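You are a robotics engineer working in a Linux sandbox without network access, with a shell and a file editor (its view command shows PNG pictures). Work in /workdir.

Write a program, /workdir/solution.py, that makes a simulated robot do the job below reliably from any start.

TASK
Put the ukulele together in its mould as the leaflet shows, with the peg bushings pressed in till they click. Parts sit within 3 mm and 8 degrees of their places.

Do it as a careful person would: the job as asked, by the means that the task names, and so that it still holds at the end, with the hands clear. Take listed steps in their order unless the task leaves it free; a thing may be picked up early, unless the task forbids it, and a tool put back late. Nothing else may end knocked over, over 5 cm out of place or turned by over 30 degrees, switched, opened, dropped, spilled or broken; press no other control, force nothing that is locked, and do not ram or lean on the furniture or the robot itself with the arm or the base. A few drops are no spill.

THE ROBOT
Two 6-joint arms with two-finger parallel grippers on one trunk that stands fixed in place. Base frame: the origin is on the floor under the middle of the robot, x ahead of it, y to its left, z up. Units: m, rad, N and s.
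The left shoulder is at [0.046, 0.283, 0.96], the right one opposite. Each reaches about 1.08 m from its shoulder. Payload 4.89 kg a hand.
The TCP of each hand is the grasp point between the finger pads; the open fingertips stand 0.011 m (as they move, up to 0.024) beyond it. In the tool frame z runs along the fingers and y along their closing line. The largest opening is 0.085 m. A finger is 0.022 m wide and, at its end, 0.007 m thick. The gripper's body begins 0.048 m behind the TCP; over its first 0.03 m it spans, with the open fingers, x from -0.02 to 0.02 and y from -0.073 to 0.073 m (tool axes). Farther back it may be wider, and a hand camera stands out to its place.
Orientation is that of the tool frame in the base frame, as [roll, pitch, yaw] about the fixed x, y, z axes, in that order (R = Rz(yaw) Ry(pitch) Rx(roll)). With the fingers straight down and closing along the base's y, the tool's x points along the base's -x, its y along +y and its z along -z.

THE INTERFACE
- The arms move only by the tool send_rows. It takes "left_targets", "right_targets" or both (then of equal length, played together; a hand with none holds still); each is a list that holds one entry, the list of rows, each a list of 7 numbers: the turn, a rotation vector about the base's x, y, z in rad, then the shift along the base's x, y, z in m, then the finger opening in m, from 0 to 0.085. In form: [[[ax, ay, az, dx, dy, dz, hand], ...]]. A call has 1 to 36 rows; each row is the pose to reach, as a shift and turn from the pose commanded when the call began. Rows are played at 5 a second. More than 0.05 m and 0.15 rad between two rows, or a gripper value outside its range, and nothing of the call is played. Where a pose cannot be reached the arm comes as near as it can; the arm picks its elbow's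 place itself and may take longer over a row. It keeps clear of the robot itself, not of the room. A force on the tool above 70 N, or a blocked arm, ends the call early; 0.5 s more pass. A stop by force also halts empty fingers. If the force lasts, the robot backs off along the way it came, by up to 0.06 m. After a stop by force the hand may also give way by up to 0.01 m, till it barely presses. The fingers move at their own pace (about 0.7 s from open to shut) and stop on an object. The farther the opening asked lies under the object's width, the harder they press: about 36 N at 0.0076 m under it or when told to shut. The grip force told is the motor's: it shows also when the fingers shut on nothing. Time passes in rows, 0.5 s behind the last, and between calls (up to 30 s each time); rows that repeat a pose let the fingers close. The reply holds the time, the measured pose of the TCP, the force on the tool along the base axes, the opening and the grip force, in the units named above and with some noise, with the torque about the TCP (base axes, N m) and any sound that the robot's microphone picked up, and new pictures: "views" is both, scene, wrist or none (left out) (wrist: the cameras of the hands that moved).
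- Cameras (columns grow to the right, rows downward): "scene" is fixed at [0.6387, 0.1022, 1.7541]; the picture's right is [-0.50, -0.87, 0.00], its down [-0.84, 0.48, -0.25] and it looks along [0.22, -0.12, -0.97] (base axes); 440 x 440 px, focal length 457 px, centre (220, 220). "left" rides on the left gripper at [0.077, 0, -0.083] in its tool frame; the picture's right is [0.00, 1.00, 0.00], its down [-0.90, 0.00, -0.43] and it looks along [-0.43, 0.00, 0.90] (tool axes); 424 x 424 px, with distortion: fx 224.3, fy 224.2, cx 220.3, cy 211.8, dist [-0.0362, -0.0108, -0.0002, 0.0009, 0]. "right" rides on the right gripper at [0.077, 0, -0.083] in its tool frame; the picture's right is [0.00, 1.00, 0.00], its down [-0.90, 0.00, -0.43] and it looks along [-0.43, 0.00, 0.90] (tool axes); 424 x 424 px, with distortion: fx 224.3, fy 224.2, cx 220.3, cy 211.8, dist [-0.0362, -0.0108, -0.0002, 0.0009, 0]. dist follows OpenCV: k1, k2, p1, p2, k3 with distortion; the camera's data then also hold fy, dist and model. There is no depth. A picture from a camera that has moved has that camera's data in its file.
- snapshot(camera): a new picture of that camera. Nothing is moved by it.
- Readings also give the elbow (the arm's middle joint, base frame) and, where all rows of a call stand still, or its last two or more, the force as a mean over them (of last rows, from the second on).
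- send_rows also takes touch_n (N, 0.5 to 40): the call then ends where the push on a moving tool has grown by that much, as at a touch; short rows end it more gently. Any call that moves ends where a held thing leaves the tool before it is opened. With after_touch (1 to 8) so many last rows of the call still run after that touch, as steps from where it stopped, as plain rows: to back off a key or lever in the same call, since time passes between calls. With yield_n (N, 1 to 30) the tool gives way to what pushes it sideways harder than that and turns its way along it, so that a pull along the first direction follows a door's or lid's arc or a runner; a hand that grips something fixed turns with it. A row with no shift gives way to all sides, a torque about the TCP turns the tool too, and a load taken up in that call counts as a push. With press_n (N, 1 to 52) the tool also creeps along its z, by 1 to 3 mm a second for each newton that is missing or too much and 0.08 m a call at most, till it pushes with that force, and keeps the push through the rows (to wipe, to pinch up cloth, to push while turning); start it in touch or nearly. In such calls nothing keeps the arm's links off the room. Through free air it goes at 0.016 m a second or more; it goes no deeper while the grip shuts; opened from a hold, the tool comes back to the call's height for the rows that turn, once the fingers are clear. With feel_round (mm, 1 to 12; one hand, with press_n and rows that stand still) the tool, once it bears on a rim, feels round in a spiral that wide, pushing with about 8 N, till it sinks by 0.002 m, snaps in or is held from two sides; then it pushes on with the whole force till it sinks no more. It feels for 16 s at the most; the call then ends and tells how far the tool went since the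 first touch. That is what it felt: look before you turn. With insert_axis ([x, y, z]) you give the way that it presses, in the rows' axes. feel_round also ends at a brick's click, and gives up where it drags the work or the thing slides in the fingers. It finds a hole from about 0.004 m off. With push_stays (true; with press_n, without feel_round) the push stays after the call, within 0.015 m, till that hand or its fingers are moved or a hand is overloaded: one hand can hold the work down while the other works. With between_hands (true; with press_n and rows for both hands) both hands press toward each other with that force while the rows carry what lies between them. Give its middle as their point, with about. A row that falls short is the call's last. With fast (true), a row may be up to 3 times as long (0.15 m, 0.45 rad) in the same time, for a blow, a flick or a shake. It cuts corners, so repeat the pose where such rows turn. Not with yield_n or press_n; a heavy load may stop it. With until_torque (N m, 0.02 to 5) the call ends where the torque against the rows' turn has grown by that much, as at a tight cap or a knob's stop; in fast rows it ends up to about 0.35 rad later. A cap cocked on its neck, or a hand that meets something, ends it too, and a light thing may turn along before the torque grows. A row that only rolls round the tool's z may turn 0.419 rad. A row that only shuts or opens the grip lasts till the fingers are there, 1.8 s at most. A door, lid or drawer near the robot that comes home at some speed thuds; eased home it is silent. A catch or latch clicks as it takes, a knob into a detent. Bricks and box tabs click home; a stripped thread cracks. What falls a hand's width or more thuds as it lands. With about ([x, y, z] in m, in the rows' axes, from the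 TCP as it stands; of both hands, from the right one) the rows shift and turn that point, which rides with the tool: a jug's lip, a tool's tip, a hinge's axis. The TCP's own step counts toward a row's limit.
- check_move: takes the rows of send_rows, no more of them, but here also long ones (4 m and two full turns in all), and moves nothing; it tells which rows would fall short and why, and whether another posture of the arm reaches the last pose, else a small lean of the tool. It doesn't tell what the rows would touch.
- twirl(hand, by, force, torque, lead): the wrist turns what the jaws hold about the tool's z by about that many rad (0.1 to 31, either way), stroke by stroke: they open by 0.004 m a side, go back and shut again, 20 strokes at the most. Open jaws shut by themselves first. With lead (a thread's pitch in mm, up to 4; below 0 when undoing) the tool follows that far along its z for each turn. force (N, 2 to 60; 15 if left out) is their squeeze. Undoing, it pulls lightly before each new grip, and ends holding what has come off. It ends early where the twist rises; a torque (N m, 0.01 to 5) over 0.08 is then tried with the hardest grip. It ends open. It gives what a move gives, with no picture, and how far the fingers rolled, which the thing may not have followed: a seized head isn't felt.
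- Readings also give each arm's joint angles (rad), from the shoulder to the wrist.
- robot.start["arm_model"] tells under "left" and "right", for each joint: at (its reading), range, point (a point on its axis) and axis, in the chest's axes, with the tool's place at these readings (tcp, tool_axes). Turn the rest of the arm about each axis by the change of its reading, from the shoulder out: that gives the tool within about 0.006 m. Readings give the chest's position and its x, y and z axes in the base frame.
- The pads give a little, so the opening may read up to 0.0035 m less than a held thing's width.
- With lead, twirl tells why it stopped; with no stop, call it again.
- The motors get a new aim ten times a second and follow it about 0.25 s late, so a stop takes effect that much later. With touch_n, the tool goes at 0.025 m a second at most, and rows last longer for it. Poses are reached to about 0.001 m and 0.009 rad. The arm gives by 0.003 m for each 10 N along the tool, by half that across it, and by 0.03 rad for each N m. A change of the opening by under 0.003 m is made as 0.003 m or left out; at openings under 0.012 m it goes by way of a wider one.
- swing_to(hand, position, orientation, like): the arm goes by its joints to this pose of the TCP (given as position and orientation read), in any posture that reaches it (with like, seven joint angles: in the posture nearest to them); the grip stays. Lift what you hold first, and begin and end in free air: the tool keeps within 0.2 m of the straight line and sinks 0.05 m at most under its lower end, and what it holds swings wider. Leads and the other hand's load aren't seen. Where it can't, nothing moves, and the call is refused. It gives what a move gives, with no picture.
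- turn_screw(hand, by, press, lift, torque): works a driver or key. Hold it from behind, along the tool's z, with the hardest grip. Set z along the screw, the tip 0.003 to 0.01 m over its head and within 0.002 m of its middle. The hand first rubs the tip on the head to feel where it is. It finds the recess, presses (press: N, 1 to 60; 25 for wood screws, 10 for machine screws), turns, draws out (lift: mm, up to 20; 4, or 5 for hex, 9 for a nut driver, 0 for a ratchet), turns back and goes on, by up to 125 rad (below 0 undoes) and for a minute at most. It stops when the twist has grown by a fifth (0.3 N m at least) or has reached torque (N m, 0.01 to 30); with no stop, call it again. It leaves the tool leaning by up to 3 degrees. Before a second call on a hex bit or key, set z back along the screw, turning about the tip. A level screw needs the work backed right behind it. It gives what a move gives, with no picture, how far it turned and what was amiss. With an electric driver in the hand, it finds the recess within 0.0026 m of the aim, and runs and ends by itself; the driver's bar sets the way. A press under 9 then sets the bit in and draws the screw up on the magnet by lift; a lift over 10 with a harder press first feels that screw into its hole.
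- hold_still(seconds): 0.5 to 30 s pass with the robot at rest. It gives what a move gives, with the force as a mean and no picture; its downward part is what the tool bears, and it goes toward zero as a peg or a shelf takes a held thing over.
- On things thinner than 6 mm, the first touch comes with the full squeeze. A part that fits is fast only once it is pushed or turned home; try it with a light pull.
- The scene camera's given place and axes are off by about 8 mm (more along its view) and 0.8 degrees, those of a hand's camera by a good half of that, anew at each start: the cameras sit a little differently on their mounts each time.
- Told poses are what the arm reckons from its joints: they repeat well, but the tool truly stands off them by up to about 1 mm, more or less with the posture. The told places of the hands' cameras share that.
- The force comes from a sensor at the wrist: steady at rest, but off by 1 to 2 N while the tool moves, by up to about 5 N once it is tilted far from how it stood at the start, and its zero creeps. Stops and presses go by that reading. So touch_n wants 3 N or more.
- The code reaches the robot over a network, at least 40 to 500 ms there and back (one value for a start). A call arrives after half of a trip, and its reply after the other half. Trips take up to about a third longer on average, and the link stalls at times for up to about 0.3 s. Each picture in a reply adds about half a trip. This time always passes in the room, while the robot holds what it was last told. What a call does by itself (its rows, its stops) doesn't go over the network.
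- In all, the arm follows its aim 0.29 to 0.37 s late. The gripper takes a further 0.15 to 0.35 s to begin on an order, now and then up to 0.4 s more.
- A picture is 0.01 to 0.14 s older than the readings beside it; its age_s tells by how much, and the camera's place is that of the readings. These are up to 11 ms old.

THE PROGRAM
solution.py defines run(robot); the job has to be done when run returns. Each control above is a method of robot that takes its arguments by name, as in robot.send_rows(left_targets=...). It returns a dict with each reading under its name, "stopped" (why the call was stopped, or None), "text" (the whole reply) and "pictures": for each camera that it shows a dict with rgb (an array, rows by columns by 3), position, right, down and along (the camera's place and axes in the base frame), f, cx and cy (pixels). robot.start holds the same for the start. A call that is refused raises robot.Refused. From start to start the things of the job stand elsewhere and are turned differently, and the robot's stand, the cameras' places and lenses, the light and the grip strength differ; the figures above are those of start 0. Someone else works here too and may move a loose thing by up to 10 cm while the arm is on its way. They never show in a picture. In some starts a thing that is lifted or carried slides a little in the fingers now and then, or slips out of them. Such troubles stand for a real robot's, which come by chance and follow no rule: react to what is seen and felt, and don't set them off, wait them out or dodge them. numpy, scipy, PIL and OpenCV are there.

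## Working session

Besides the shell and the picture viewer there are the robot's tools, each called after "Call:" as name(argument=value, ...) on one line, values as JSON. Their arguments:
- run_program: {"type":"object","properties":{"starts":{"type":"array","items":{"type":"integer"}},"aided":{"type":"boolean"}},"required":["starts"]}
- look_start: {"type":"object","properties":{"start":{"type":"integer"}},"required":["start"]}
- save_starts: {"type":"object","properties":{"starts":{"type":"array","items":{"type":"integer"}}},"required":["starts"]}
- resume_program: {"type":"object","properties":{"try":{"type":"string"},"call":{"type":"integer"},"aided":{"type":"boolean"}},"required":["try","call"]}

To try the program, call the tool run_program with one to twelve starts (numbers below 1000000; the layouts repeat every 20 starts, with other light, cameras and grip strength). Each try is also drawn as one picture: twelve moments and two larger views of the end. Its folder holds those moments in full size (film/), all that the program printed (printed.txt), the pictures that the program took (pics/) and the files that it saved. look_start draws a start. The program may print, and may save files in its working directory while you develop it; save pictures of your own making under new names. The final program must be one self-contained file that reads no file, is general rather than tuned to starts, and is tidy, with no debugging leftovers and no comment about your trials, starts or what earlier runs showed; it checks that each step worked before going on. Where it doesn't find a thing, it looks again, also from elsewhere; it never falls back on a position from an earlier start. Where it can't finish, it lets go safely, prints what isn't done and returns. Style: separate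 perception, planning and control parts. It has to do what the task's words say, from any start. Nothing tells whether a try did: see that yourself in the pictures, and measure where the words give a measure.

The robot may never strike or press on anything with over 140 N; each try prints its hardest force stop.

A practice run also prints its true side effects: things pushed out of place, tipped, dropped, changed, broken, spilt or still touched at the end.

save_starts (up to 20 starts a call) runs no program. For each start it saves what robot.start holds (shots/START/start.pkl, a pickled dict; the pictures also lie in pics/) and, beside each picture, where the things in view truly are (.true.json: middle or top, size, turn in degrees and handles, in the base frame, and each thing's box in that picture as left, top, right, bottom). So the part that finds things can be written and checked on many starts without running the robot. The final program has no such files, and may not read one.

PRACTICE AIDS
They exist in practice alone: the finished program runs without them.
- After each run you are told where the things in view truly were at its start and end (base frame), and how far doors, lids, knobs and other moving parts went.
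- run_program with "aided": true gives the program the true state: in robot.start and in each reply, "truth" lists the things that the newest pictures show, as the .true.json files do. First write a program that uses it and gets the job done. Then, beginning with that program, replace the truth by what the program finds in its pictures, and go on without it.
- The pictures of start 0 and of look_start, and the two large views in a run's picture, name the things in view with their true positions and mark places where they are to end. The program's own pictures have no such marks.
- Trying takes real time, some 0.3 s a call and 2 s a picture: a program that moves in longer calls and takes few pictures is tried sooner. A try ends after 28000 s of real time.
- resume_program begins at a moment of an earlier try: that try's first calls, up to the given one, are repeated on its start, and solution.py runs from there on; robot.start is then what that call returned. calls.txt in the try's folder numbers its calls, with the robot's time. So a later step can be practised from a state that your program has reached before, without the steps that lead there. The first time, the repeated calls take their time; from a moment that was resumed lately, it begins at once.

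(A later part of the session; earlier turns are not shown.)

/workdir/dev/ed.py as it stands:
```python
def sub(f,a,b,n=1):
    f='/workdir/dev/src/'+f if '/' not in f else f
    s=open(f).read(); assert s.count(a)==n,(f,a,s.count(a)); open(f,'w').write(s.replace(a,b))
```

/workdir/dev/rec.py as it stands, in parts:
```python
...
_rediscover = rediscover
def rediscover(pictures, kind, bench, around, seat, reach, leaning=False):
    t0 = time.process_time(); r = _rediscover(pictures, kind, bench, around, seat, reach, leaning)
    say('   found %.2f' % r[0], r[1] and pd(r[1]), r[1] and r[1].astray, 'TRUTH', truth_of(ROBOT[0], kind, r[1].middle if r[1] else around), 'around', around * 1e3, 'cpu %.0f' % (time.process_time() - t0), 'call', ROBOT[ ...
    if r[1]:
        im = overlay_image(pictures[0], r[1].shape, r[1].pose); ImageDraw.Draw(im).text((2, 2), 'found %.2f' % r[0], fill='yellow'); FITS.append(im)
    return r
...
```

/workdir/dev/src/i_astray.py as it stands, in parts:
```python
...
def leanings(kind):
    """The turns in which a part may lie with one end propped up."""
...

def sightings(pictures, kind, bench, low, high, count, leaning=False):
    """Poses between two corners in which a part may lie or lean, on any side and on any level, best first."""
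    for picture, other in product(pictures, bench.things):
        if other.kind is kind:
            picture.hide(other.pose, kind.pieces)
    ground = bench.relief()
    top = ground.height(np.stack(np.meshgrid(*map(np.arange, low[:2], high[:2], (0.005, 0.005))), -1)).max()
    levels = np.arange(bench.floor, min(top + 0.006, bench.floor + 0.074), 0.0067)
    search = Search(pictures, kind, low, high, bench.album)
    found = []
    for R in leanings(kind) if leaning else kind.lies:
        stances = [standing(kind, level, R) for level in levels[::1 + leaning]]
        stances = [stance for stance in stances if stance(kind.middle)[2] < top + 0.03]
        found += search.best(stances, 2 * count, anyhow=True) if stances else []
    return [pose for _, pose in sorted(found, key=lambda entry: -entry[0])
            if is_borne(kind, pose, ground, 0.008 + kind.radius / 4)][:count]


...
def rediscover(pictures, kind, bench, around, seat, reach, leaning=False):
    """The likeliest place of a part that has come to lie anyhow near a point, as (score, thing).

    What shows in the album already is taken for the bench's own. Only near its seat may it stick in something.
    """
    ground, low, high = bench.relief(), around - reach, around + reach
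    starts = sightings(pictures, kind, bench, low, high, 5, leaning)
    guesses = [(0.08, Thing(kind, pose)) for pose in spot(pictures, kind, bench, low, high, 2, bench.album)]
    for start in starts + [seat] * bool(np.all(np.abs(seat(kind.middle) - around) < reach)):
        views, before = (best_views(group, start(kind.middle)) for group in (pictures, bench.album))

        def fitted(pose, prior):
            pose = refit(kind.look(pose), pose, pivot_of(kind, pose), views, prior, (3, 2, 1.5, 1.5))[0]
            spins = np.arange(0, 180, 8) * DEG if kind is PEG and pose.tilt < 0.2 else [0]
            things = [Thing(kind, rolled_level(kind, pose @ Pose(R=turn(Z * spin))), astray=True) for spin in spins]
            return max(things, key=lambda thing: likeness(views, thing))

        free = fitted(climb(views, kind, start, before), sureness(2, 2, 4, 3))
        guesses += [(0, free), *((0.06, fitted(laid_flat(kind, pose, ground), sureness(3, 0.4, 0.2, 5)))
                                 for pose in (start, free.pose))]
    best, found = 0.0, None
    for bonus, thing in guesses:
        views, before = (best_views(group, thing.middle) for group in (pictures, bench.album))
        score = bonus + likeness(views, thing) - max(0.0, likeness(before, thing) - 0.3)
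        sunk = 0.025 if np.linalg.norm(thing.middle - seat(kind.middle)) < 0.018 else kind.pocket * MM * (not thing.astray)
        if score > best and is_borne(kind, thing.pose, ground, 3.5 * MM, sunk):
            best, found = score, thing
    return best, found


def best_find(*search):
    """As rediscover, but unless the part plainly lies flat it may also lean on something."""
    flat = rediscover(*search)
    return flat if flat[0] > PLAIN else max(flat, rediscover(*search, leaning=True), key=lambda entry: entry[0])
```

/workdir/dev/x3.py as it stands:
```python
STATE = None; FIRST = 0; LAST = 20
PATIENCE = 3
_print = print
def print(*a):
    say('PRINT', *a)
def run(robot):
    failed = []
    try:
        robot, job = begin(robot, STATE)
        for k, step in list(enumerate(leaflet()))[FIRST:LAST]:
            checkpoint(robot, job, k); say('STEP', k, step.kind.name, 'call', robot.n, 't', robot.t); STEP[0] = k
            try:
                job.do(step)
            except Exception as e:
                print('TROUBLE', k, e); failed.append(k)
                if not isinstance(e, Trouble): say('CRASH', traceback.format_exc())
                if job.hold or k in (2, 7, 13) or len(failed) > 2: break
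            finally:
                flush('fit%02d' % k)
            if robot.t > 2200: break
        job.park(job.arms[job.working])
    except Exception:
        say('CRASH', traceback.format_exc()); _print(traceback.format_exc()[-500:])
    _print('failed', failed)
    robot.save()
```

```bash
cd /workdir/dev; python - <<'E'
from ed import sub
sub('i_astray.py','count, leaning=False):','count, propped=False):')
sub('i_astray.py','for R in leanings(kind) if leaning else kind.lies:','for R in leanings(kind) if propped else kind.lies:')
sub('i_astray.py','levels[::1 + leaning]','levels[::1 + propped]')
sub('i_astray.py','seat, reach, leaning=False):','seat, reach, propped=False):')
sub('i_astray.py','low, high, 5, leaning)','low, high, 5, propped)')
sub('i_astray.py','rediscover(*search, leaning=True)','rediscover(*search, propped=True)')
E
sed -i 's/seat, reach, leaning=False):/seat, reach, propped=False):/; s/seat, reach, leaning)$/seat, reach, propped)/' rec.py; grep -n "propped" rec.py src/*.py | cut -c1-140; ./build.sh x3.py; cat cs.py | head -30
(timeout 560 python d1.py /workdir/runs/040_start131/state00.pkl 1 4 9 13 > d1a.out 2>&1 &) ; timeout 560 python d1.py /workdir/runs/040_start131/state00.pkl 2 14 15 17 > d1b.out 2>&1; sleep 5; cat d1a.out d1b.out | cut -c1-330
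```

```text
rec.py:165:def rediscover(pictures, kind, bench, around, seat, reach, propped=False):
rec.py:166:    t0 = time.process_time(); r = _rediscover(pictures, kind, bench, around, seat, reach, propped)
src/i_astray.py:39:    """The turns in which a part may lie with one end propped up."""
src/i_astray.py:48:def sightings(pictures, kind, bench, low, high, count, propped=False):
src/i_astray.py:58:    for R in leanings(kind) if propped else kind.lies:
src/i_astray.py:59:        stances = [standing(kind, level, R) for level in levels[::1 + propped]]
src/i_astray.py:83:def rediscover(pictures, kind, bench, around, seat, reach, propped=False):
src/i_astray.py:89:    starts = sightings(pictures, kind, bench, low, high, 5, propped)
src/i_astray.py:116:    return flat if flat[0] > PLAIN else max(flat, rediscover(*search, propped=True), key=lambda entry: entry[0])
2867 ../solution.py
exec(open('/workdir/dev/tk.py').read())
_r=open('/workdir/dev/rec.py').read()
exec(_r[_r.index('class Recorder'):_r.index('FITS = []')]); exec(_r[_r.index('def gd('):_r.index('_fit = Job.fit')])
def loadjob(fn):
    n,o=pickle.load(open(fn,'rb')); return unpack(o,None)
STEPS=leaflet()
def thaw(o,log):
    if isinstance(o,tuple) and o and isinstance(o[0],str):
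        if o[0]=='#pic':
            r=log[o[1]][2]; d=list(r['pictures'].values())[0]; p=Picture(d,unpack(o[2],None),unpack(o[3],None),o[4]); p.clear=np.unpackbits(o[5])[:424*424].reshape(424,424).copy(); p.truth=r.get('truth',[]); p.call=o[1]; return p
        if o[0]=='#step': return [s for s in STEPS if s.kind.name==o[1] and np.allclose(s.place,o[2],atol=1.5)][0]
    if isinstance(o,list): return [thaw(v,log) for v in o]
    return unpack(o,None)
def cases(pattern,name,steps,first=False):
    for d in sorted(glob.glob(f'/workdir/runs/{pattern}')):
        C=[c for c in pickle.load(open(d+'/cases.pkl','rb')) if c[0]==name and c[1] in steps]
        if first: C=[c for i,c in enumerate(C) if i==0 or C[i-1][1]!=c[1]]
        if C:
            log=pickle.load(open(d+'/log.pkl','rb'))[1]
            for c in C: yield d.split('start')[-1]+':%d'%c[1],thaw(c[2],log),unpack(c[3],None)
def logpic(job,log,k):
    """snapshot k of a log as a calibrated picture"""
    m,kw,r=log[k]; s=kw['camera']; a=job.arms[s]; d=r['pictures'][s]
    w=[x[2][s+'_gripper_width'] for x in log[:k] if x[0]!='snapshot'][-1]
    p=Picture(d,None,told_pose(d).shifted(a.offset)@a.told_mount.inv,w); p.aim(a.mount); p.truth=r.get('truth',[]); p.call=k; return p
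4 tuning peg [882.8 158.6 798.9] yaw-31.3 up[0. 1. 0.] @uv[-163.  -77.   59.] | DIRECT left B -8.0 w5 lean30 az0 1s
4 tuning peg [948.9 226.9 785.2] yaw-250.1 up[-1.  0.  0.] @uv[-231.  -11.   45.] | DIRECT left A 5.0 w5 lean45 az-90 0s
4 tuning peg [812.5 136.4 746.6] yaw-69.1 up[0. 1. 0.] @uv[-141. -148.    7.] | DIRECT left B -8.0 w5 lean45 az0 0s
4 tuning peg [883.2 208.4 798.9] yaw-35.0 up[0. 1. 0.] @uv[-213.  -77.   59.] | DIRECT left B -8.0 w5 lean30 az0 0s
4 tuning peg [880.5 114.  798.9] yaw-23.2 up[0. 1. 0.] @uv[-118.  -80.   59.] | DIRECT left B -8.0 w5 lean30 az0 0s
4 tuning peg [829.6  99.5 746.6] yaw29.7 up[0. 1. 0.] @uv[-104. -131.    7.] | NONE 11s
4 tuning peg [961.3 234.8 783.7] yaw49.9 up[0. 1. 0.] @uv[-239.    1.   44.] | via left A -8.0 w5 lean10 az-40 up[0. 1. 0.] 1s | DIRECT left B -8.0 w5 lean30 az0 0s
4 tuning peg [882.9 151.3 800.4] yaw-55.9 up[-1.  0.  0.] @uv[-156.  -77.   60.] | via left B 0.0 w5 lean0 az-56 up[-1.  0.  0.] 5s | DIRECT left A 8.0 w5 lean45 az-90 0s
4 tuning peg [896.  187.  798.9] yaw6.7 up[0. 1. 0.] @uv[-191.  -64.   59.] | via left B 0.0 w5 lean0 az-83 up[0. 1. 0.] 1s | DIRECT left B -8.0 w5 lean45 az0 0s
4 tuning peg [891.5 182.  798.9] yaw-14.6 up[0. 1. 0.] @uv[-186.  -69.   59.] | DIRECT left B -8.0 w5 lean30 az0 0s
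9 peg bushing [899.5  72.  744.9] yaw-59.8 up[-0.  0. -1.] @uv[-76. -61.   5.] | NONE 27s
9 peg bushing [ 800.4 -177.1  759. ] yaw-179.1 up[0. 0. 1.] @uv[ 173. -160.   19.] | DIRECT left A [0 0] w12 lean26 az-30 0s
9 peg bushing [838.6 -50.1 745.3] yaw-62.8 up[0.   0.95 0.33] @uv[  46. -122.    5.] | via right A 9.0 w7 lean4 az-153 up[0.  0.9 0.3] 15s | via left A -9.0 w12 lean61 az-120 up[0. 0. 1.] 1s | DIRECT left A [0 0] w12 lean26 az-30 0s
9 peg bushing [906.3  81.9 745.3] yaw62.7 up[0.   0.95 0.33] @uv[-86. -54.   5.] | via left A 6.0 w12 lean4 az-27 up[0.  0.9 0.3] 9s | via right A -6.0 w12 lean46 az0 up[0. 0. 1.] 1s | DIRECT left A [0 0] w12 lean26 az-30 0s
9 peg bushing [ 794.2 -124.7  759. ] yaw53.0 up[0. 0. 1.] @uv[ 120. -166.   19.] | DIRECT left A [0 0] w12 lean26 az-30 0s
9 peg bushing [ 805.8 -133.9  759.4] yaw-106.6 up[0.   0.95 0.33] @uv[ 130. -155.   19.] | via left A -6.0 w12 lean46 az-17 up[0. 0. 1.] 1s | DIRECT left A [0 0] w12 lean26 az-30 0s
9 peg bushing [913.7 132.1 745.3] yaw26.8 up[0.   0.95 0.33] @uv[-136.  -47.    5.] | NONE 16s
9 peg bushing [962.8 237.8 809.3] yaw66.7 up[0.   0.95 0.33] @uv[-242.    3.   69.] | NONE 18s
9 peg bushing [962.  230.5 809.3] yaw-205.4 up[0.   0.95 0.33] @uv[-235.    2.   69.] | NONE 19s
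9 peg bushing [872.1  61.5 745.3] yaw55.3 up[0.   0.95 0.33] @uv[-66. -88.   5.] | via left B 0.0 w12 lean1 az145 up[0.  0.9 0.3] 9s | via right A -6.0 w12 lean46 az0 up[0. 0. 1.] 1s | DIRECT left A [0 0] w12 lean26 az-30 0s
13 bridge [ 955.  -201.2  811.1] yaw-103.3 up[0. 0. 1.] @uv[197.  -5.  71.] | DIRECT right A [0 0] w24 lean26 az0 1s
13 bridge [689.4  24.5 744.3] yaw-37.0 up[0. 0. 1.] @uv[ -29. -271.    4.] | DIRECT right A [0 0] w24 lean26 az0 0s
13 bridge [815.9 -98.4 766.1] yaw14.8 up[1. 0. 0.] @uv[  94. -145.   26.] | via right B -8.0 w70 lean45 az15 up[0. 0. 1.] 3s | DIRECT right A [0 0] w70 lean30 az90 0s
14 nut [812.3 -45.7 756.5] yaw-119.3 up[-1.  0.  0.] @uv[  41. -148.   16.] | via left B 6.0 w35 lean0 az0 up[-1.  0.  0.] 19s | via left B -5.0 w35 lean40 az0 up[0. 0. 1.] 0s | DIRECT left A [0 0] w4 lean26 az0 0s
14 nut [796.8 -89.  756.5] yaw-106.0 up[-1.  0.  0.] @uv[  85. -164.   16.] | via left B 0.0 w35 lean0 az0 up[-1.  0.  0.] 20s | via left B -5.0 w35 lean40 az0 up[0. 0. 1.] 0s | DIRECT left A [0 0] w4 lean26 az0 0s
14 nut [905.5  70.1 742.5] yaw-155.0 up[-1.  0.  0.] @uv[-74. -55.   2.] | via left B 8.0 w35 lean0 az-155 up[-1.  0.  0.] 15s | via left B -5.0 w35 lean40 az0 up[0. 0. 1.] 0s | DIRECT left A [0 0] w4 lean26 az0 0s
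14 nut [950.6 130.3 814.3] yaw-171.1 up[-1.  0.  0.] @uv[-134.  -10.   74.] | via left B 8.0 w35 lean15 az9 up[-1.  0.  0.] 12s | via left B -5.0 w35 lean40 az0 up[0. 0. 1.] 0s | DIRECT left A [0 0] w4 lean26 az0 0s
14 nut [863.7  63.2 742.5] yaw-160.2 up[-1.  0.  0.] @uv[-67. -97.   2.] | via left B 0.0 w35 lean0 az0 up[-1.  0.  0.] 12s | via left B -5.0 w35 lean40 az0 up[0. 0. 1.] 0s | DIRECT left A [0 0] w4 lean26 az0 0s
14 nut [870.3 102.  744.8] yaw-205.5 up[0. 0. 1.] @uv[-106.  -90.    5.] | DIRECT left A [0 0] w4 lean26 az0 0s
14 nut [806.2 -62.3 758.9] yaw39.9 up[0. 0. 1.] @uv[  58. -154.   19.] | DIRECT left A [0 0] w4 lean26 az0 0s
14 nut [799.   51.9 756.5] yaw15.9 up[-1.  0.  0.] @uv[ -56. -161.   16.] | via left B 0.0 w35 lean0 az0 up[-1.  0.  0.] 11s | via left B -5.0 w35 lean40 az0 up[0. 0. 1.] 0s | DIRECT left A [0 0] w4 lean26 az0 0s
14 nut [894.4  57.6 742.5] yaw-269.1 up[-1.  0.  0.] @uv[-62. -66.   2.] | NONE 11s
14 nut [912.3 104.7 744.8] yaw11.9 up[0. 0. 1.] @uv[-109.  -48.    5.] | via left B 8.0 w35 lean0 az0 up[0. 0. 1.] 0s | DIRECT left A [0 0] w4 lean26 az0 0s
15 saddle [ 837.3 -220.   745.7] yaw4.8 up[0. 0. 1.] @uv[ 216. -123.    6.] | via right A 8.0 w49 lean5 az-175 up[0. 0. 1.] 2s | DIRECT right A [0 0] w3 lean26 az0 0s
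15 saddle [ 909.1 -199.5  808.4] yaw-6.0 up[-1.  0.  0.] @uv[195. -51.  68.] | NONE 14s
15 saddle [ 912.6 -195.9  808.4] yaw-244.0 up[-1.  0.  0.] @uv[192. -48.  68.] | NONE 16s
15 saddle [ 790.2 -222.8  759.8] yaw-256.6 up[0. 0. 1.] @uv[ 219. -170.   20.] | DIRECT right A [0 0] w3 lean26 az0 0s
15 saddle [ 922.  -207.1  812.5] yaw-171.5 up[0. 0. 1.] @uv[203. -38.  72.] | DIRECT right A [0 0] w3 lean22 az0 0s
<string>:2: RuntimeWarning: invalid value encountered in arccos
15 saddle [ 767.  -183.6  755.6] yaw-2.4 up[-1.  0.  0.] @uv[ 179. -193.   16.] | via right B 0.0 w49 leannan az-2 up[-1.  0.  0.] 14s | via left B -5.0 w49 lean35 az0 up[0. 0. 1.] 0s | DIRECT right A [0 0] w3 lean26 az0 0s
15 saddle [ 857.8 -236.1  745.7] yaw-170.0 up[0. 0. 1.] @uv[ 232. -103.    6.] | via right A 9.0 w49 lean10 az10 up[0. 0. 1.] 0s | DIRECT right A [0 0] w3 lean26 az0 0s
15 saddle [1011.3 -140.4  812.5] yaw-185.2 up[0. 0. 1.] @uv[136.  51.  72.] | via right A -5.0 w49 lean25 az-5 up[0. 0. 1.] 0s | DIRECT right A [0 0] w3 lean26 az0 0s
15 saddle [ 915.4 -170.8  812.5] yaw-183.9 up[0. 0. 1.] @uv[167. -45.  72.] | via right A -0.0 w49 lean10 az-4 up[0. 0. 1.] 0s | DIRECT right A [0 0] w3 lean26 az0 0s
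15 saddle [ 811.4 -172.   759.8] yaw43.8 up[0. 0. 1.] @uv[ 168. -149.   20.] | DIRECT right A [0 0] w3 lean26 az0 0s
17 bridge pin [880.6 -39.7 755.2] yaw28.3 up[0.   1.   0.07] @uv[ 36. -80.  15.] | NONE 14s
17 bridge pin [788.3 -61.1 757.3] yaw-265.1 up[0.   1.   0.07] @uv[  57. -172.   17.] | via left B 0.0 w7 lean1 az-175 up[0.  1.  0.1] 1s | DIRECT right A 8.0 w7 lean45 az90 0s
17 bridge pin [822.9 -97.8 757.3] yaw8.7 up[0.   1.   0.07] @uv[  94. -138.   17.] | DIRECT right A 8.0 w7 lean45 az90 0s
17 bridge pin [884.2 -55.2 755.2] yaw-178.1 up[0.   1.   0.07] @uv[ 51. -76.  15.] | NONE 12s
17 bridge pin [ 922.6 -114.8  810. ] yaw-32.5 up[0.   1.   0.07] @uv[111. -38.  70.] | DIRECT right A 8.0 w7 lean30 az-30 0s
17 bridge pin [810.5 -84.1 757.3] yaw-170.7 up[0.   1.   0.07] @uv[  80. -150.   17.] | DIRECT right A 8.0 w7 lean45 az90 0s
17 bridge pin [ 942.5 -129.1  810. ] yaw-95.6 up[0.   1.   0.07] @uv[125. -18.  70.] | DIRECT right A 8.0 w7 lean30 az-30 0s
17 bridge pin [849.9 -32.2 743.2] yaw-229.1 up[0.   1.   0.07] @uv[  28. -110.    3.] | NONE 12s
17 bridge pin [750.1  -5.  743.2] yaw-194.8 up[0.   1.   0.07] @uv[   1. -210.    3.] | NONE 12s
17 bridge pin [827.5  12.3 757.3] yaw-177.8 up[0.   1.   0.07] @uv[ -17. -133.   17.] | via left B 0.0 w7 lean1 az-88 up[0.  1.  0.1] 1s | DIRECT right A 8.0 w7 lean45 az90 0s
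```

```bash
cd /workdir/runs; for d in 03[6-9]_* 040_*; do if [ -f $d/trace.txt ] && grep -q "SLIP" $d/trace.txt; then echo "== $d"; grep -A4 "SLIP" $d/trace.txt | grep -E "SLIP|found" | cut -c1-170; fi; done
```

```text
== 039_start120
  SLIP short brace after 6.5 s [  -5.5 -185.   118.1] call 59
== 039_start121
  SLIP short brace after 2.8 s [-19.3   2.  229.8] call 196
  SLIP long brace after 113.1 s [337.64 156.55 -47.67] call 260
  SLIP neck after 22.5 s [ 75.1 -37.6  70. ] call 558
== 039_start127
  SLIP fretboard after 3.6 s [178.6 228.6  94.1] call 394
  SLIP bridge pin after 3.5 s [ 24.6 -16.1  96.6] call 557
== 039_start131
  SLIP soundboard after 4.1 s [ 154.1 -247.3  102. ] call 236
== 039_start134
  SLIP peg bushing after 3.8 s [109.7 327.6  96.6] call 361
  SLIP fretboard after 3.5 s [182.4 239.5  95.7] call 444
  SLIP fretboard after 24.9 s [164.2 176.6   2. ] call 458
== 039_start137
  SLIP soundboard after 2.7 s [  9.5  -8.8 104.6] call 176
  SLIP neck after 2.5 s [ 5.4 -2.2 85.1] call 285
  SLIP peg bushing after 14.8 s [122.2 414.1  52.8] call 368
  SLIP peg bushing after 16.2 s [161.7 451.2  51.7] call 497
== 040_start120
  SLIP tuning peg after 3.2 s [ 9.2 78.3  1.6] call 178
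   found 0.77 tuning peg [842.5 110.3 746.8] yaw-260.8 up[0.   1.   0.06] True TRUTH [([843.0, 110.0, 746.0], -81.0, 90)] around [822.46 133.78 771.28] cpu 17 call 186
== 040_start123
  SLIP short brace after 15.0 s [ -52.8 -379.1   69.9] call 65
== 040_start131
  SLIP peg bushing after 13.2 s [ 30.  484.7  25. ] call 336
   found 0.91 peg bushing [825.5 239.8 744.6] yaw19.6 up[-0.    0.89  0.46] True TRUTH [([825.0, 239.0, 745.0], -29.0, 70)] around [843.98 254.42 783.92] cpu 10 call 344
  SLIP bridge after 14.6 s [ 256.3 -201.    89.3] call 443
  SLIP nut after 2.7 s [25.9 44.8  8.8] call 514
   found 0.96 nut [790.1 -95.1 758.8] yaw-200.1 up[0. 0. 1.] True TRUTH [([790.0, -96.0, 758.0], -20.0, 0)] around [802.13 -70.07 764.73] cpu 7 call 522
```

```bash
cd /workdir/dev; sed -n 1,400p src/h_bench.py
```

```text
MOUNT_PRIOR = np.array([4, 4, 8, 7, 7, 7]) * MM


def fit_fingers(picture):
    """How a hand's camera sits, from the look of its fingers alone, as a twist of the mount."""
    views = [(picture, finger_edges(picture.opening), lambda twist: CAMERA_MOUNT.nudged(twist).inv)]
    sideways = (-7, -3.5, 0, 3.5, 7)
    starts = [np.r_[x, y, z, 0, 0, 0] * MM for x in sideways for y in sideways for z in (-14, -7, 0, 7, 14)]
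    fits = [fit_edges(views, MOUNT_PRIOR * (1, 1, 1, 0, 0, 0), (4, 2), start) for start in starts]
    fits = [fit_edges(views, MOUNT_PRIOR, (3, 2, 1.5), fit.values) for fit in sorted(fits, key=lambda f: -f.match)[:8]]
    return max(fits, key=lambda fit: fit.match).values


def calibrate(pictures, mould):
    """Finds how a hand's camera sits, and where the mould stands, from several views of it."""
    fingers = [picture.twin(uncovered=True) for picture in pictures[:3]]
    twist = fit_fingers(fingers[0])
    for picture in pictures:
        picture.aim(CAMERA_MOUNT.nudged(twist))
    middle = mould(MOULD.middle)
    stances = [standing(MOULD, mould.p[2] + step) for step in np.arange(-30, 31, 7.5) * MM]
    yaws = mould.yaw + np.arange(-4, 4.1, 0.5) * DEG
    mould = Search(pictures, MOULD, middle - 0.045, middle + 0.045).best(stances, yaws=yaws)[0][1]
    views = [(picture, finger_edges(picture.opening), lambda v: CAMERA_MOUNT.nudged(v[:6]).inv) for picture in fingers]
    views += [(picture, MOULD.shape,
               lambda v, tool=picture.tool: (tool @ CAMERA_MOUNT.nudged(v[:6])).inv @ mould.nudged(v[6:]))
              for picture in pictures]
    fit = fit_edges(views, np.r_[MOUNT_PRIOR, sureness(5, 5, 0.03, 1)], (6, 4, 3, 2, 1.5, 1.5), np.r_[twist, np.zeros(6)])
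    found = mould.nudged(fit.values[6:])
    return CAMERA_MOUNT.nudged(fit.values[:6]), Pose.level(found.p, found.yaw), fit


@dataclass(eq=False)
class Thing:
    """Something on the bench. A part is 'astray' if it doesn't stand as the kit is laid out."""
    kind: Kind
    pose: Pose
    seated: bool = False
    astray: bool = False

    @property
    def shape(self):
        return self.kind.look(self.pose) if self.astray else self.kind.shape.above(self.kind.pocket)

    @property
    def middle(self):
        return self.pose(self.kind.middle)

    @property
    def pieces(self):
        return [self.pose(piece) for piece in self.kind.pieces]


class Relief:
    """How high things stand on the bench, as a map."""

    def __init__(self, floor, pieces):
        corners = np.concatenate(pieces)[:, :2]
        self.corner, self.size = corners.min(0) - 0.09, np.int32((np.ptp(corners, axis=0) + 0.18) / MM)
        self.heights = np.full(self.size[::-1], floor, np.float32)
        for piece in sorted(pieces, key=lambda piece: piece[:, 2].max()):
            outline = cv2.convexHull(np.int32((piece[:, :2] - self.corner) / MM * 16))
            cv2.fillConvexPoly(self.heights, outline, float(max(piece[:, 2].max(), floor)), shift=4)
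        self.widened = {0: self.heights}

    def height(self, points, margin_mm=0):
        """The height of the highest thing within the margin of each point."""
        if margin_mm not in self.widened:
            form = cv2.MORPH_ELLIPSE if margin_mm <= 10 else cv2.MORPH_RECT
            self.widened[margin_mm] = cv2.dilate(self.heights, cv2.getStructuringElement(form, (2 * margin_mm + 1,) * 2))
        cells = np.clip(np.rint((points[..., :2] - self.corner) / MM).astype(int), 0, self.size - 1)
        return self.widened[margin_mm][cells[..., 1], cells[..., 0]]

    def clearance(self, points, margin_mm=0):
        return float(np.min(points[..., 2] - self.height(points, margin_mm)))


def cover(picture, things, level):
    """Hides what the things cover of all that lies under this level."""
    picture.hide(Pose(), [np.maximum(piece, (-9, -9, level)) for thing in things for piece in thing.pieces
                          if piece[:, 2].max() > level + 1.5 * MM], margin=1)


def best_views(pictures, point, count=3):
    return sorted(pictures, key=lambda picture: -picture.view_of(point))[:count]


def lying_frame(kind, pose):
    """Axes at a brace's middle, with y along it toward the robot's left and z up, and its half sizes."""
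    along = pose.R[:, 1] * np.sign(pose.R[:, 1] @ (-0.4, 1, 0))
    up = max(pose.R.T[::2], key=lambda axis: abs(axis[2]))
    up = up * np.sign(up[2])
    frame = Pose(pose(kind.middle), np.c_[cross(along, up), along, up])
    return frame, frame.inv(pose(kind.corners)).max(0)


def rested(kind, pose, ground):
    """The pose in which a brace at this place comes to rest on the ground."""
    frame, half = lying_frame(kind, pose)
    marks = np.linspace(-half[1], half[1], 81)
    heights = ground.height(frame(np.outer(marks, Y)), 1)
    slopes = np.tan(np.arange(-20, 20.1, 0.1) * DEG)
    levels = (heights - np.outer(slopes, marks)).max(1)
    best = np.argmin(levels + 1e-3 * np.abs(slopes))
    R = turn(Z * (bearing(frame.R[:, 1]) - np.pi / 2)) @ turn(X * np.arctan(slopes[best]))
    return Pose(np.r_[frame.p[:2], levels[best] + half[2]], R) @ frame.inv @ pose


def evenness(picture, kind, pose):
    """Near 1 if a brace's top has one colour from end to end, and that colour ends with it."""
    frame, half = lying_frame(kind, pose)
    marks = np.r_[np.linspace(-1, 1, 30) * (half[1] - 2.5 * MM), np.array([-1, 1]) * (half[1] + 4 * MM)]
    pixels = picture.project(frame(np.outer(marks, Y) + half * Z))
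    colours, shown = picture.sample(picture.log, pixels), picture.shows(pixels)
    if shown[:30].sum() < 10:
        return 0.3
    change = colours - np.median(colours[:30][shown[:30]], axis=0)
    alike = (np.ptp(change, axis=1) < 0.12) & (np.abs(change.mean(1)) < 0.25)
    return alike[:30][shown[:30]].mean() ** 3 * 0.6 ** np.sum(alike[30:] | ~shown[30:])


def spot(pictures, kind, bench, low, high, count, earlier=()):
    """The poses of up to count parts that stand as they are laid out, between two corners, best first."""
    prior, stances, ground = sureness(3, 0.3, kind.slant, 5), bench.stances(kind), bench.relief()
    starts = Search(pictures, kind, low, high, earlier).best(stances, count + 4)
    if kind in BRACES:
        middle = starts[0][1](kind.middle)
        near = Search(pictures, kind, middle - 0.015, middle + 0.015)
        starts += [near.best([stance])[0] for stance in stances]
    found = []
    for score, pose in starts:
        if score > 0.35:
            views = best_views(pictures, pose(kind.middle))
            for spans in [(5, 3), (3, 2, 1.5)][kind not in BRACES:]:
                pose = rested(kind, pose, ground) if kind in BRACES else pose
                pose, fit = refit(kind.shape.above(kind.pocket), pose, pivot_of(kind, pose), views, prior, spans)
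            if fit.match > kind.likeness and fit.seen > 15:
                even = max(evenness(view, kind, pose) for view in views) if kind in BRACES else 1
                found.append((score * fit.match * even, pose))
    chosen = []
    for _, pose in sorted(found, key=lambda entry: -entry[0]):
        if all(np.linalg.norm(pose(kind.middle) - other(kind.middle)) > 0.007 for other in chosen):
            chosen.append(pose)
    return chosen[:count]


class Bench:
    """What is known to stand on the bench.

    'homes' are the poses of the big parts on their stands, and the 'album' shows the bench as it was found.
    Beyond the kit, to both sides, other things may stand: the 'CLUTTER'.
    """
    SEARCH_ORDER = [SOUNDBOARD, NECK, TRAY, FRETBOARD, RACK, LONG_BRACE, SHORT_BRACE, BRIDGE, SADDLE, NUT,
                    BUSHING, PEG, PIN]
    CLUTTER = [block(-550, -215, 300, 400, 0, 45), block(410, -100, 300, 600, 0, 45)]

    def __init__(self, mould):
        self.mould, self.floor = mould, mould.p[2]
        self.things = [Thing(MOULD, mould, seated=True)]
        self.homes, self.album = {}, []
        corners = self.places((-400, 300), (-320, 160))
        self.area = corners.min(0), corners.max(0)

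    def of_kind(self, kind, seated):
        return [thing for thing in self.things if thing.kind is kind and thing.seated == seated]

    def missing(self, kind):
        return (4 if kind in (PEG, BUSHING, PIN) else 1) - sum(thing.kind is kind for thing in self.things)

    def pieces(self, without=None):
        return [piece for thing in self.things if thing is not without for piece in thing.pieces]

    def relief(self, without=None):
        return Relief(self.floor, self.pieces(without))

    def places(self, along, across):
        """Points on the bench at all pairs of these distances (mm) from the mould's origin."""
        return self.mould(np.array(list(product(along, across, (0,)))) * MM)

    def stances(self, kind):
        found = [standing(kind, self.floor + rest * MM) for rest in kind.rests]
        if kind in BRACES:
            found += [standing(kind, self.floor + rest * MM, turn(Y * np.pi / 2)) for rest in (0, 8)]
        return found

    def take_stock(self, pictures):
        """Looks in the pictures for all that is missing."""
        self.album += [picture.twin() for picture in pictures]
        hidden = []
        for kind in filter(self.missing, self.SEARCH_ORDER):
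            for thing in self.things:
                if thing not in hidden and (thing.kind.pinches or thing.seated):
                    hidden.append(thing)
                    for picture in pictures:
                        picture.hide(thing.pose, thing.kind.pieces, margin=0)
            for pose in spot(pictures, kind, self, *self.area, self.missing(kind)):
                self.add(Thing(kind, pose))

    def add(self, thing):
        """Notes a part, and the stand under it. A peg hides its button, but its pocket holds that along the tray."""
        kind = thing.kind
        for tray in self.of_kind(TRAY, False):
            if kind is PEG and not thing.astray and thing.pose.p[2] > self.floor + 2 * MM:
                thing.pose = Pose.level(thing.pose.p, tray.pose.yaw)
        if kind.stand and kind not in self.homes and not thing.astray:
            self.homes[kind] = thing.pose
            self.things.append(Thing(kind.stand, Pose.level(thing.middle, self.mould.yaw).at_height(self.floor)))
        self.things.append(thing)

    def blot(self, thing):
        """Takes a part out of the album, since it is not the bench's own."""
        for picture in self.album:
            picture.hide(thing.pose, thing.kind.pieces)


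def relocate(thing, pictures, bench):
    """The pose of a loose thing that should still lie where it was; None if it doesn't."""
    kind = thing.kind
    for picture in pictures:
        cover(picture, [other for other in bench.things if other is not thing], thing.pose(kind.corners)[:, 2].max())
    yaw = 0 if kind.is_round and abs(thing.pose.R[2, 2]) > 0.9 else 2
    pose, fit = refit(thing.shape, thing.pose, pivot_of(kind, thing.pose), pictures,
                      sureness(2, 0.45, kind.slant, yaw), (6, 4, 2.5, 1.5, 1.5)[2 * thing.astray:])
    return pose if fit.match > 0.5 - 0.1 * thing.astray and fit.seen > 10 else None


def agreement(picture, shape, pose, span=1.0):
    """The share of a part's edges that show within a span (pixels); its ends count as much as its sides."""
    placed = picture.camera.inv @ pose
    edges = shape(placed.inv.p)
    edges = edges.only(picture.shows(picture.pixels(placed(edges.point))))
    if len(edges.point) < 3:
        return 0.0
    edges, shares = balanced(edges)
    offset, weight = picture.find_edges(*picture.normals(edges, placed), edges.tint, max(span, 1.5))
    return float(shares @ ((np.abs(offset) < span) & (weight > 0.2)) / shares.sum())


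def measure_held(picture, kind, expected, point, up):
    """The pose of a part that should be in the fingers, though it may have slid; None if it doesn't show.

    'up' is the direction in which the part was lifted off its ground; its place is surest that way.
    """
    across = picture.tool.R[:, 1]
    pivot = Pose(expected(point), np.c_[cross(across, up), across, up])
    shape, local = kind.in_hand or kind.shape.on_any_ground, pivot.inv @ expected
    sway = 2 * DEG if kind is PIN else 0.5 * DEG
    prior = np.array([1.5 * MM, 0.5 * MM, 0.4 * MM, sway, max(sway, 0.8 * DEG), 0.5 * DEG])
    pose = refit(shape, expected, pivot, [picture], prior, (4, 3, 2, 1.5, 1.5))[0]
    best = agreement(picture, shape, pose)
    if best < 0.8:
        pitches = range(-30, 31, 3) if kind in (PIN, *BRACES) else (0, -3, 3)
        slides = [np.array([x * MM, 0, z * MM, 0, pitch * DEG, 0])
                  for x, z, pitch in product(range(-8, 9, 2), (0, -2, -4, -6), pitches)]
        slides.sort(key=lambda slide: np.linalg.norm(slide * (10, 0, 10, 0, 0.3, 0))
                    - agreement(picture, shape, pivot.nudged(slide) @ local, 2.5))
        needed = max(best + 0.15, 0.85) if best > 0.45 else 0.6
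        for slide in slides[:6]:
            moved = pivot.nudged(slide)
            other = refit(shape, moved @ local, moved, [picture], prior * (1, 1, 3, 1, 2, 1), (3, 2, 1.5, 1.5))[0]
            if (score := agreement(picture, shape, other)) > needed:
                pose, best, needed = other, score, score + 0.02
    return pose if best > 0.45 else None


def measure_host(pictures, shape, pose, point):
    """Where a seated part is, as these pictures have it, most surely near the point."""
    prior = sureness(1.2, 0.6, 0.15, 0.3)
    found, fit = refit(shape, pose, Pose(point, pose.R), pictures, prior, (4, 3, 2, 1.5, 1.5))
    return found if fit.match > 0.4 and fit.seen > 10 else pose


def measure_seated(picture, step, seat):
    """The pose of a part that should be in its seat; None if it doesn't show there."""
    kind = step.kind
    yaw = 0 if kind.is_round else 2
    shape = kind.shape.above(step.sunk).on_any_ground
    pose = refit(shape, seat, pivot_of(kind, seat), [picture], sureness(1.5, 0.5, 0.3, yaw), (4, 3, 2, 1.5, 1.5))[0]
    return pose if agreement(picture, shape, pose) > (0.7 if kind in BRACES else 0.45) else None
```

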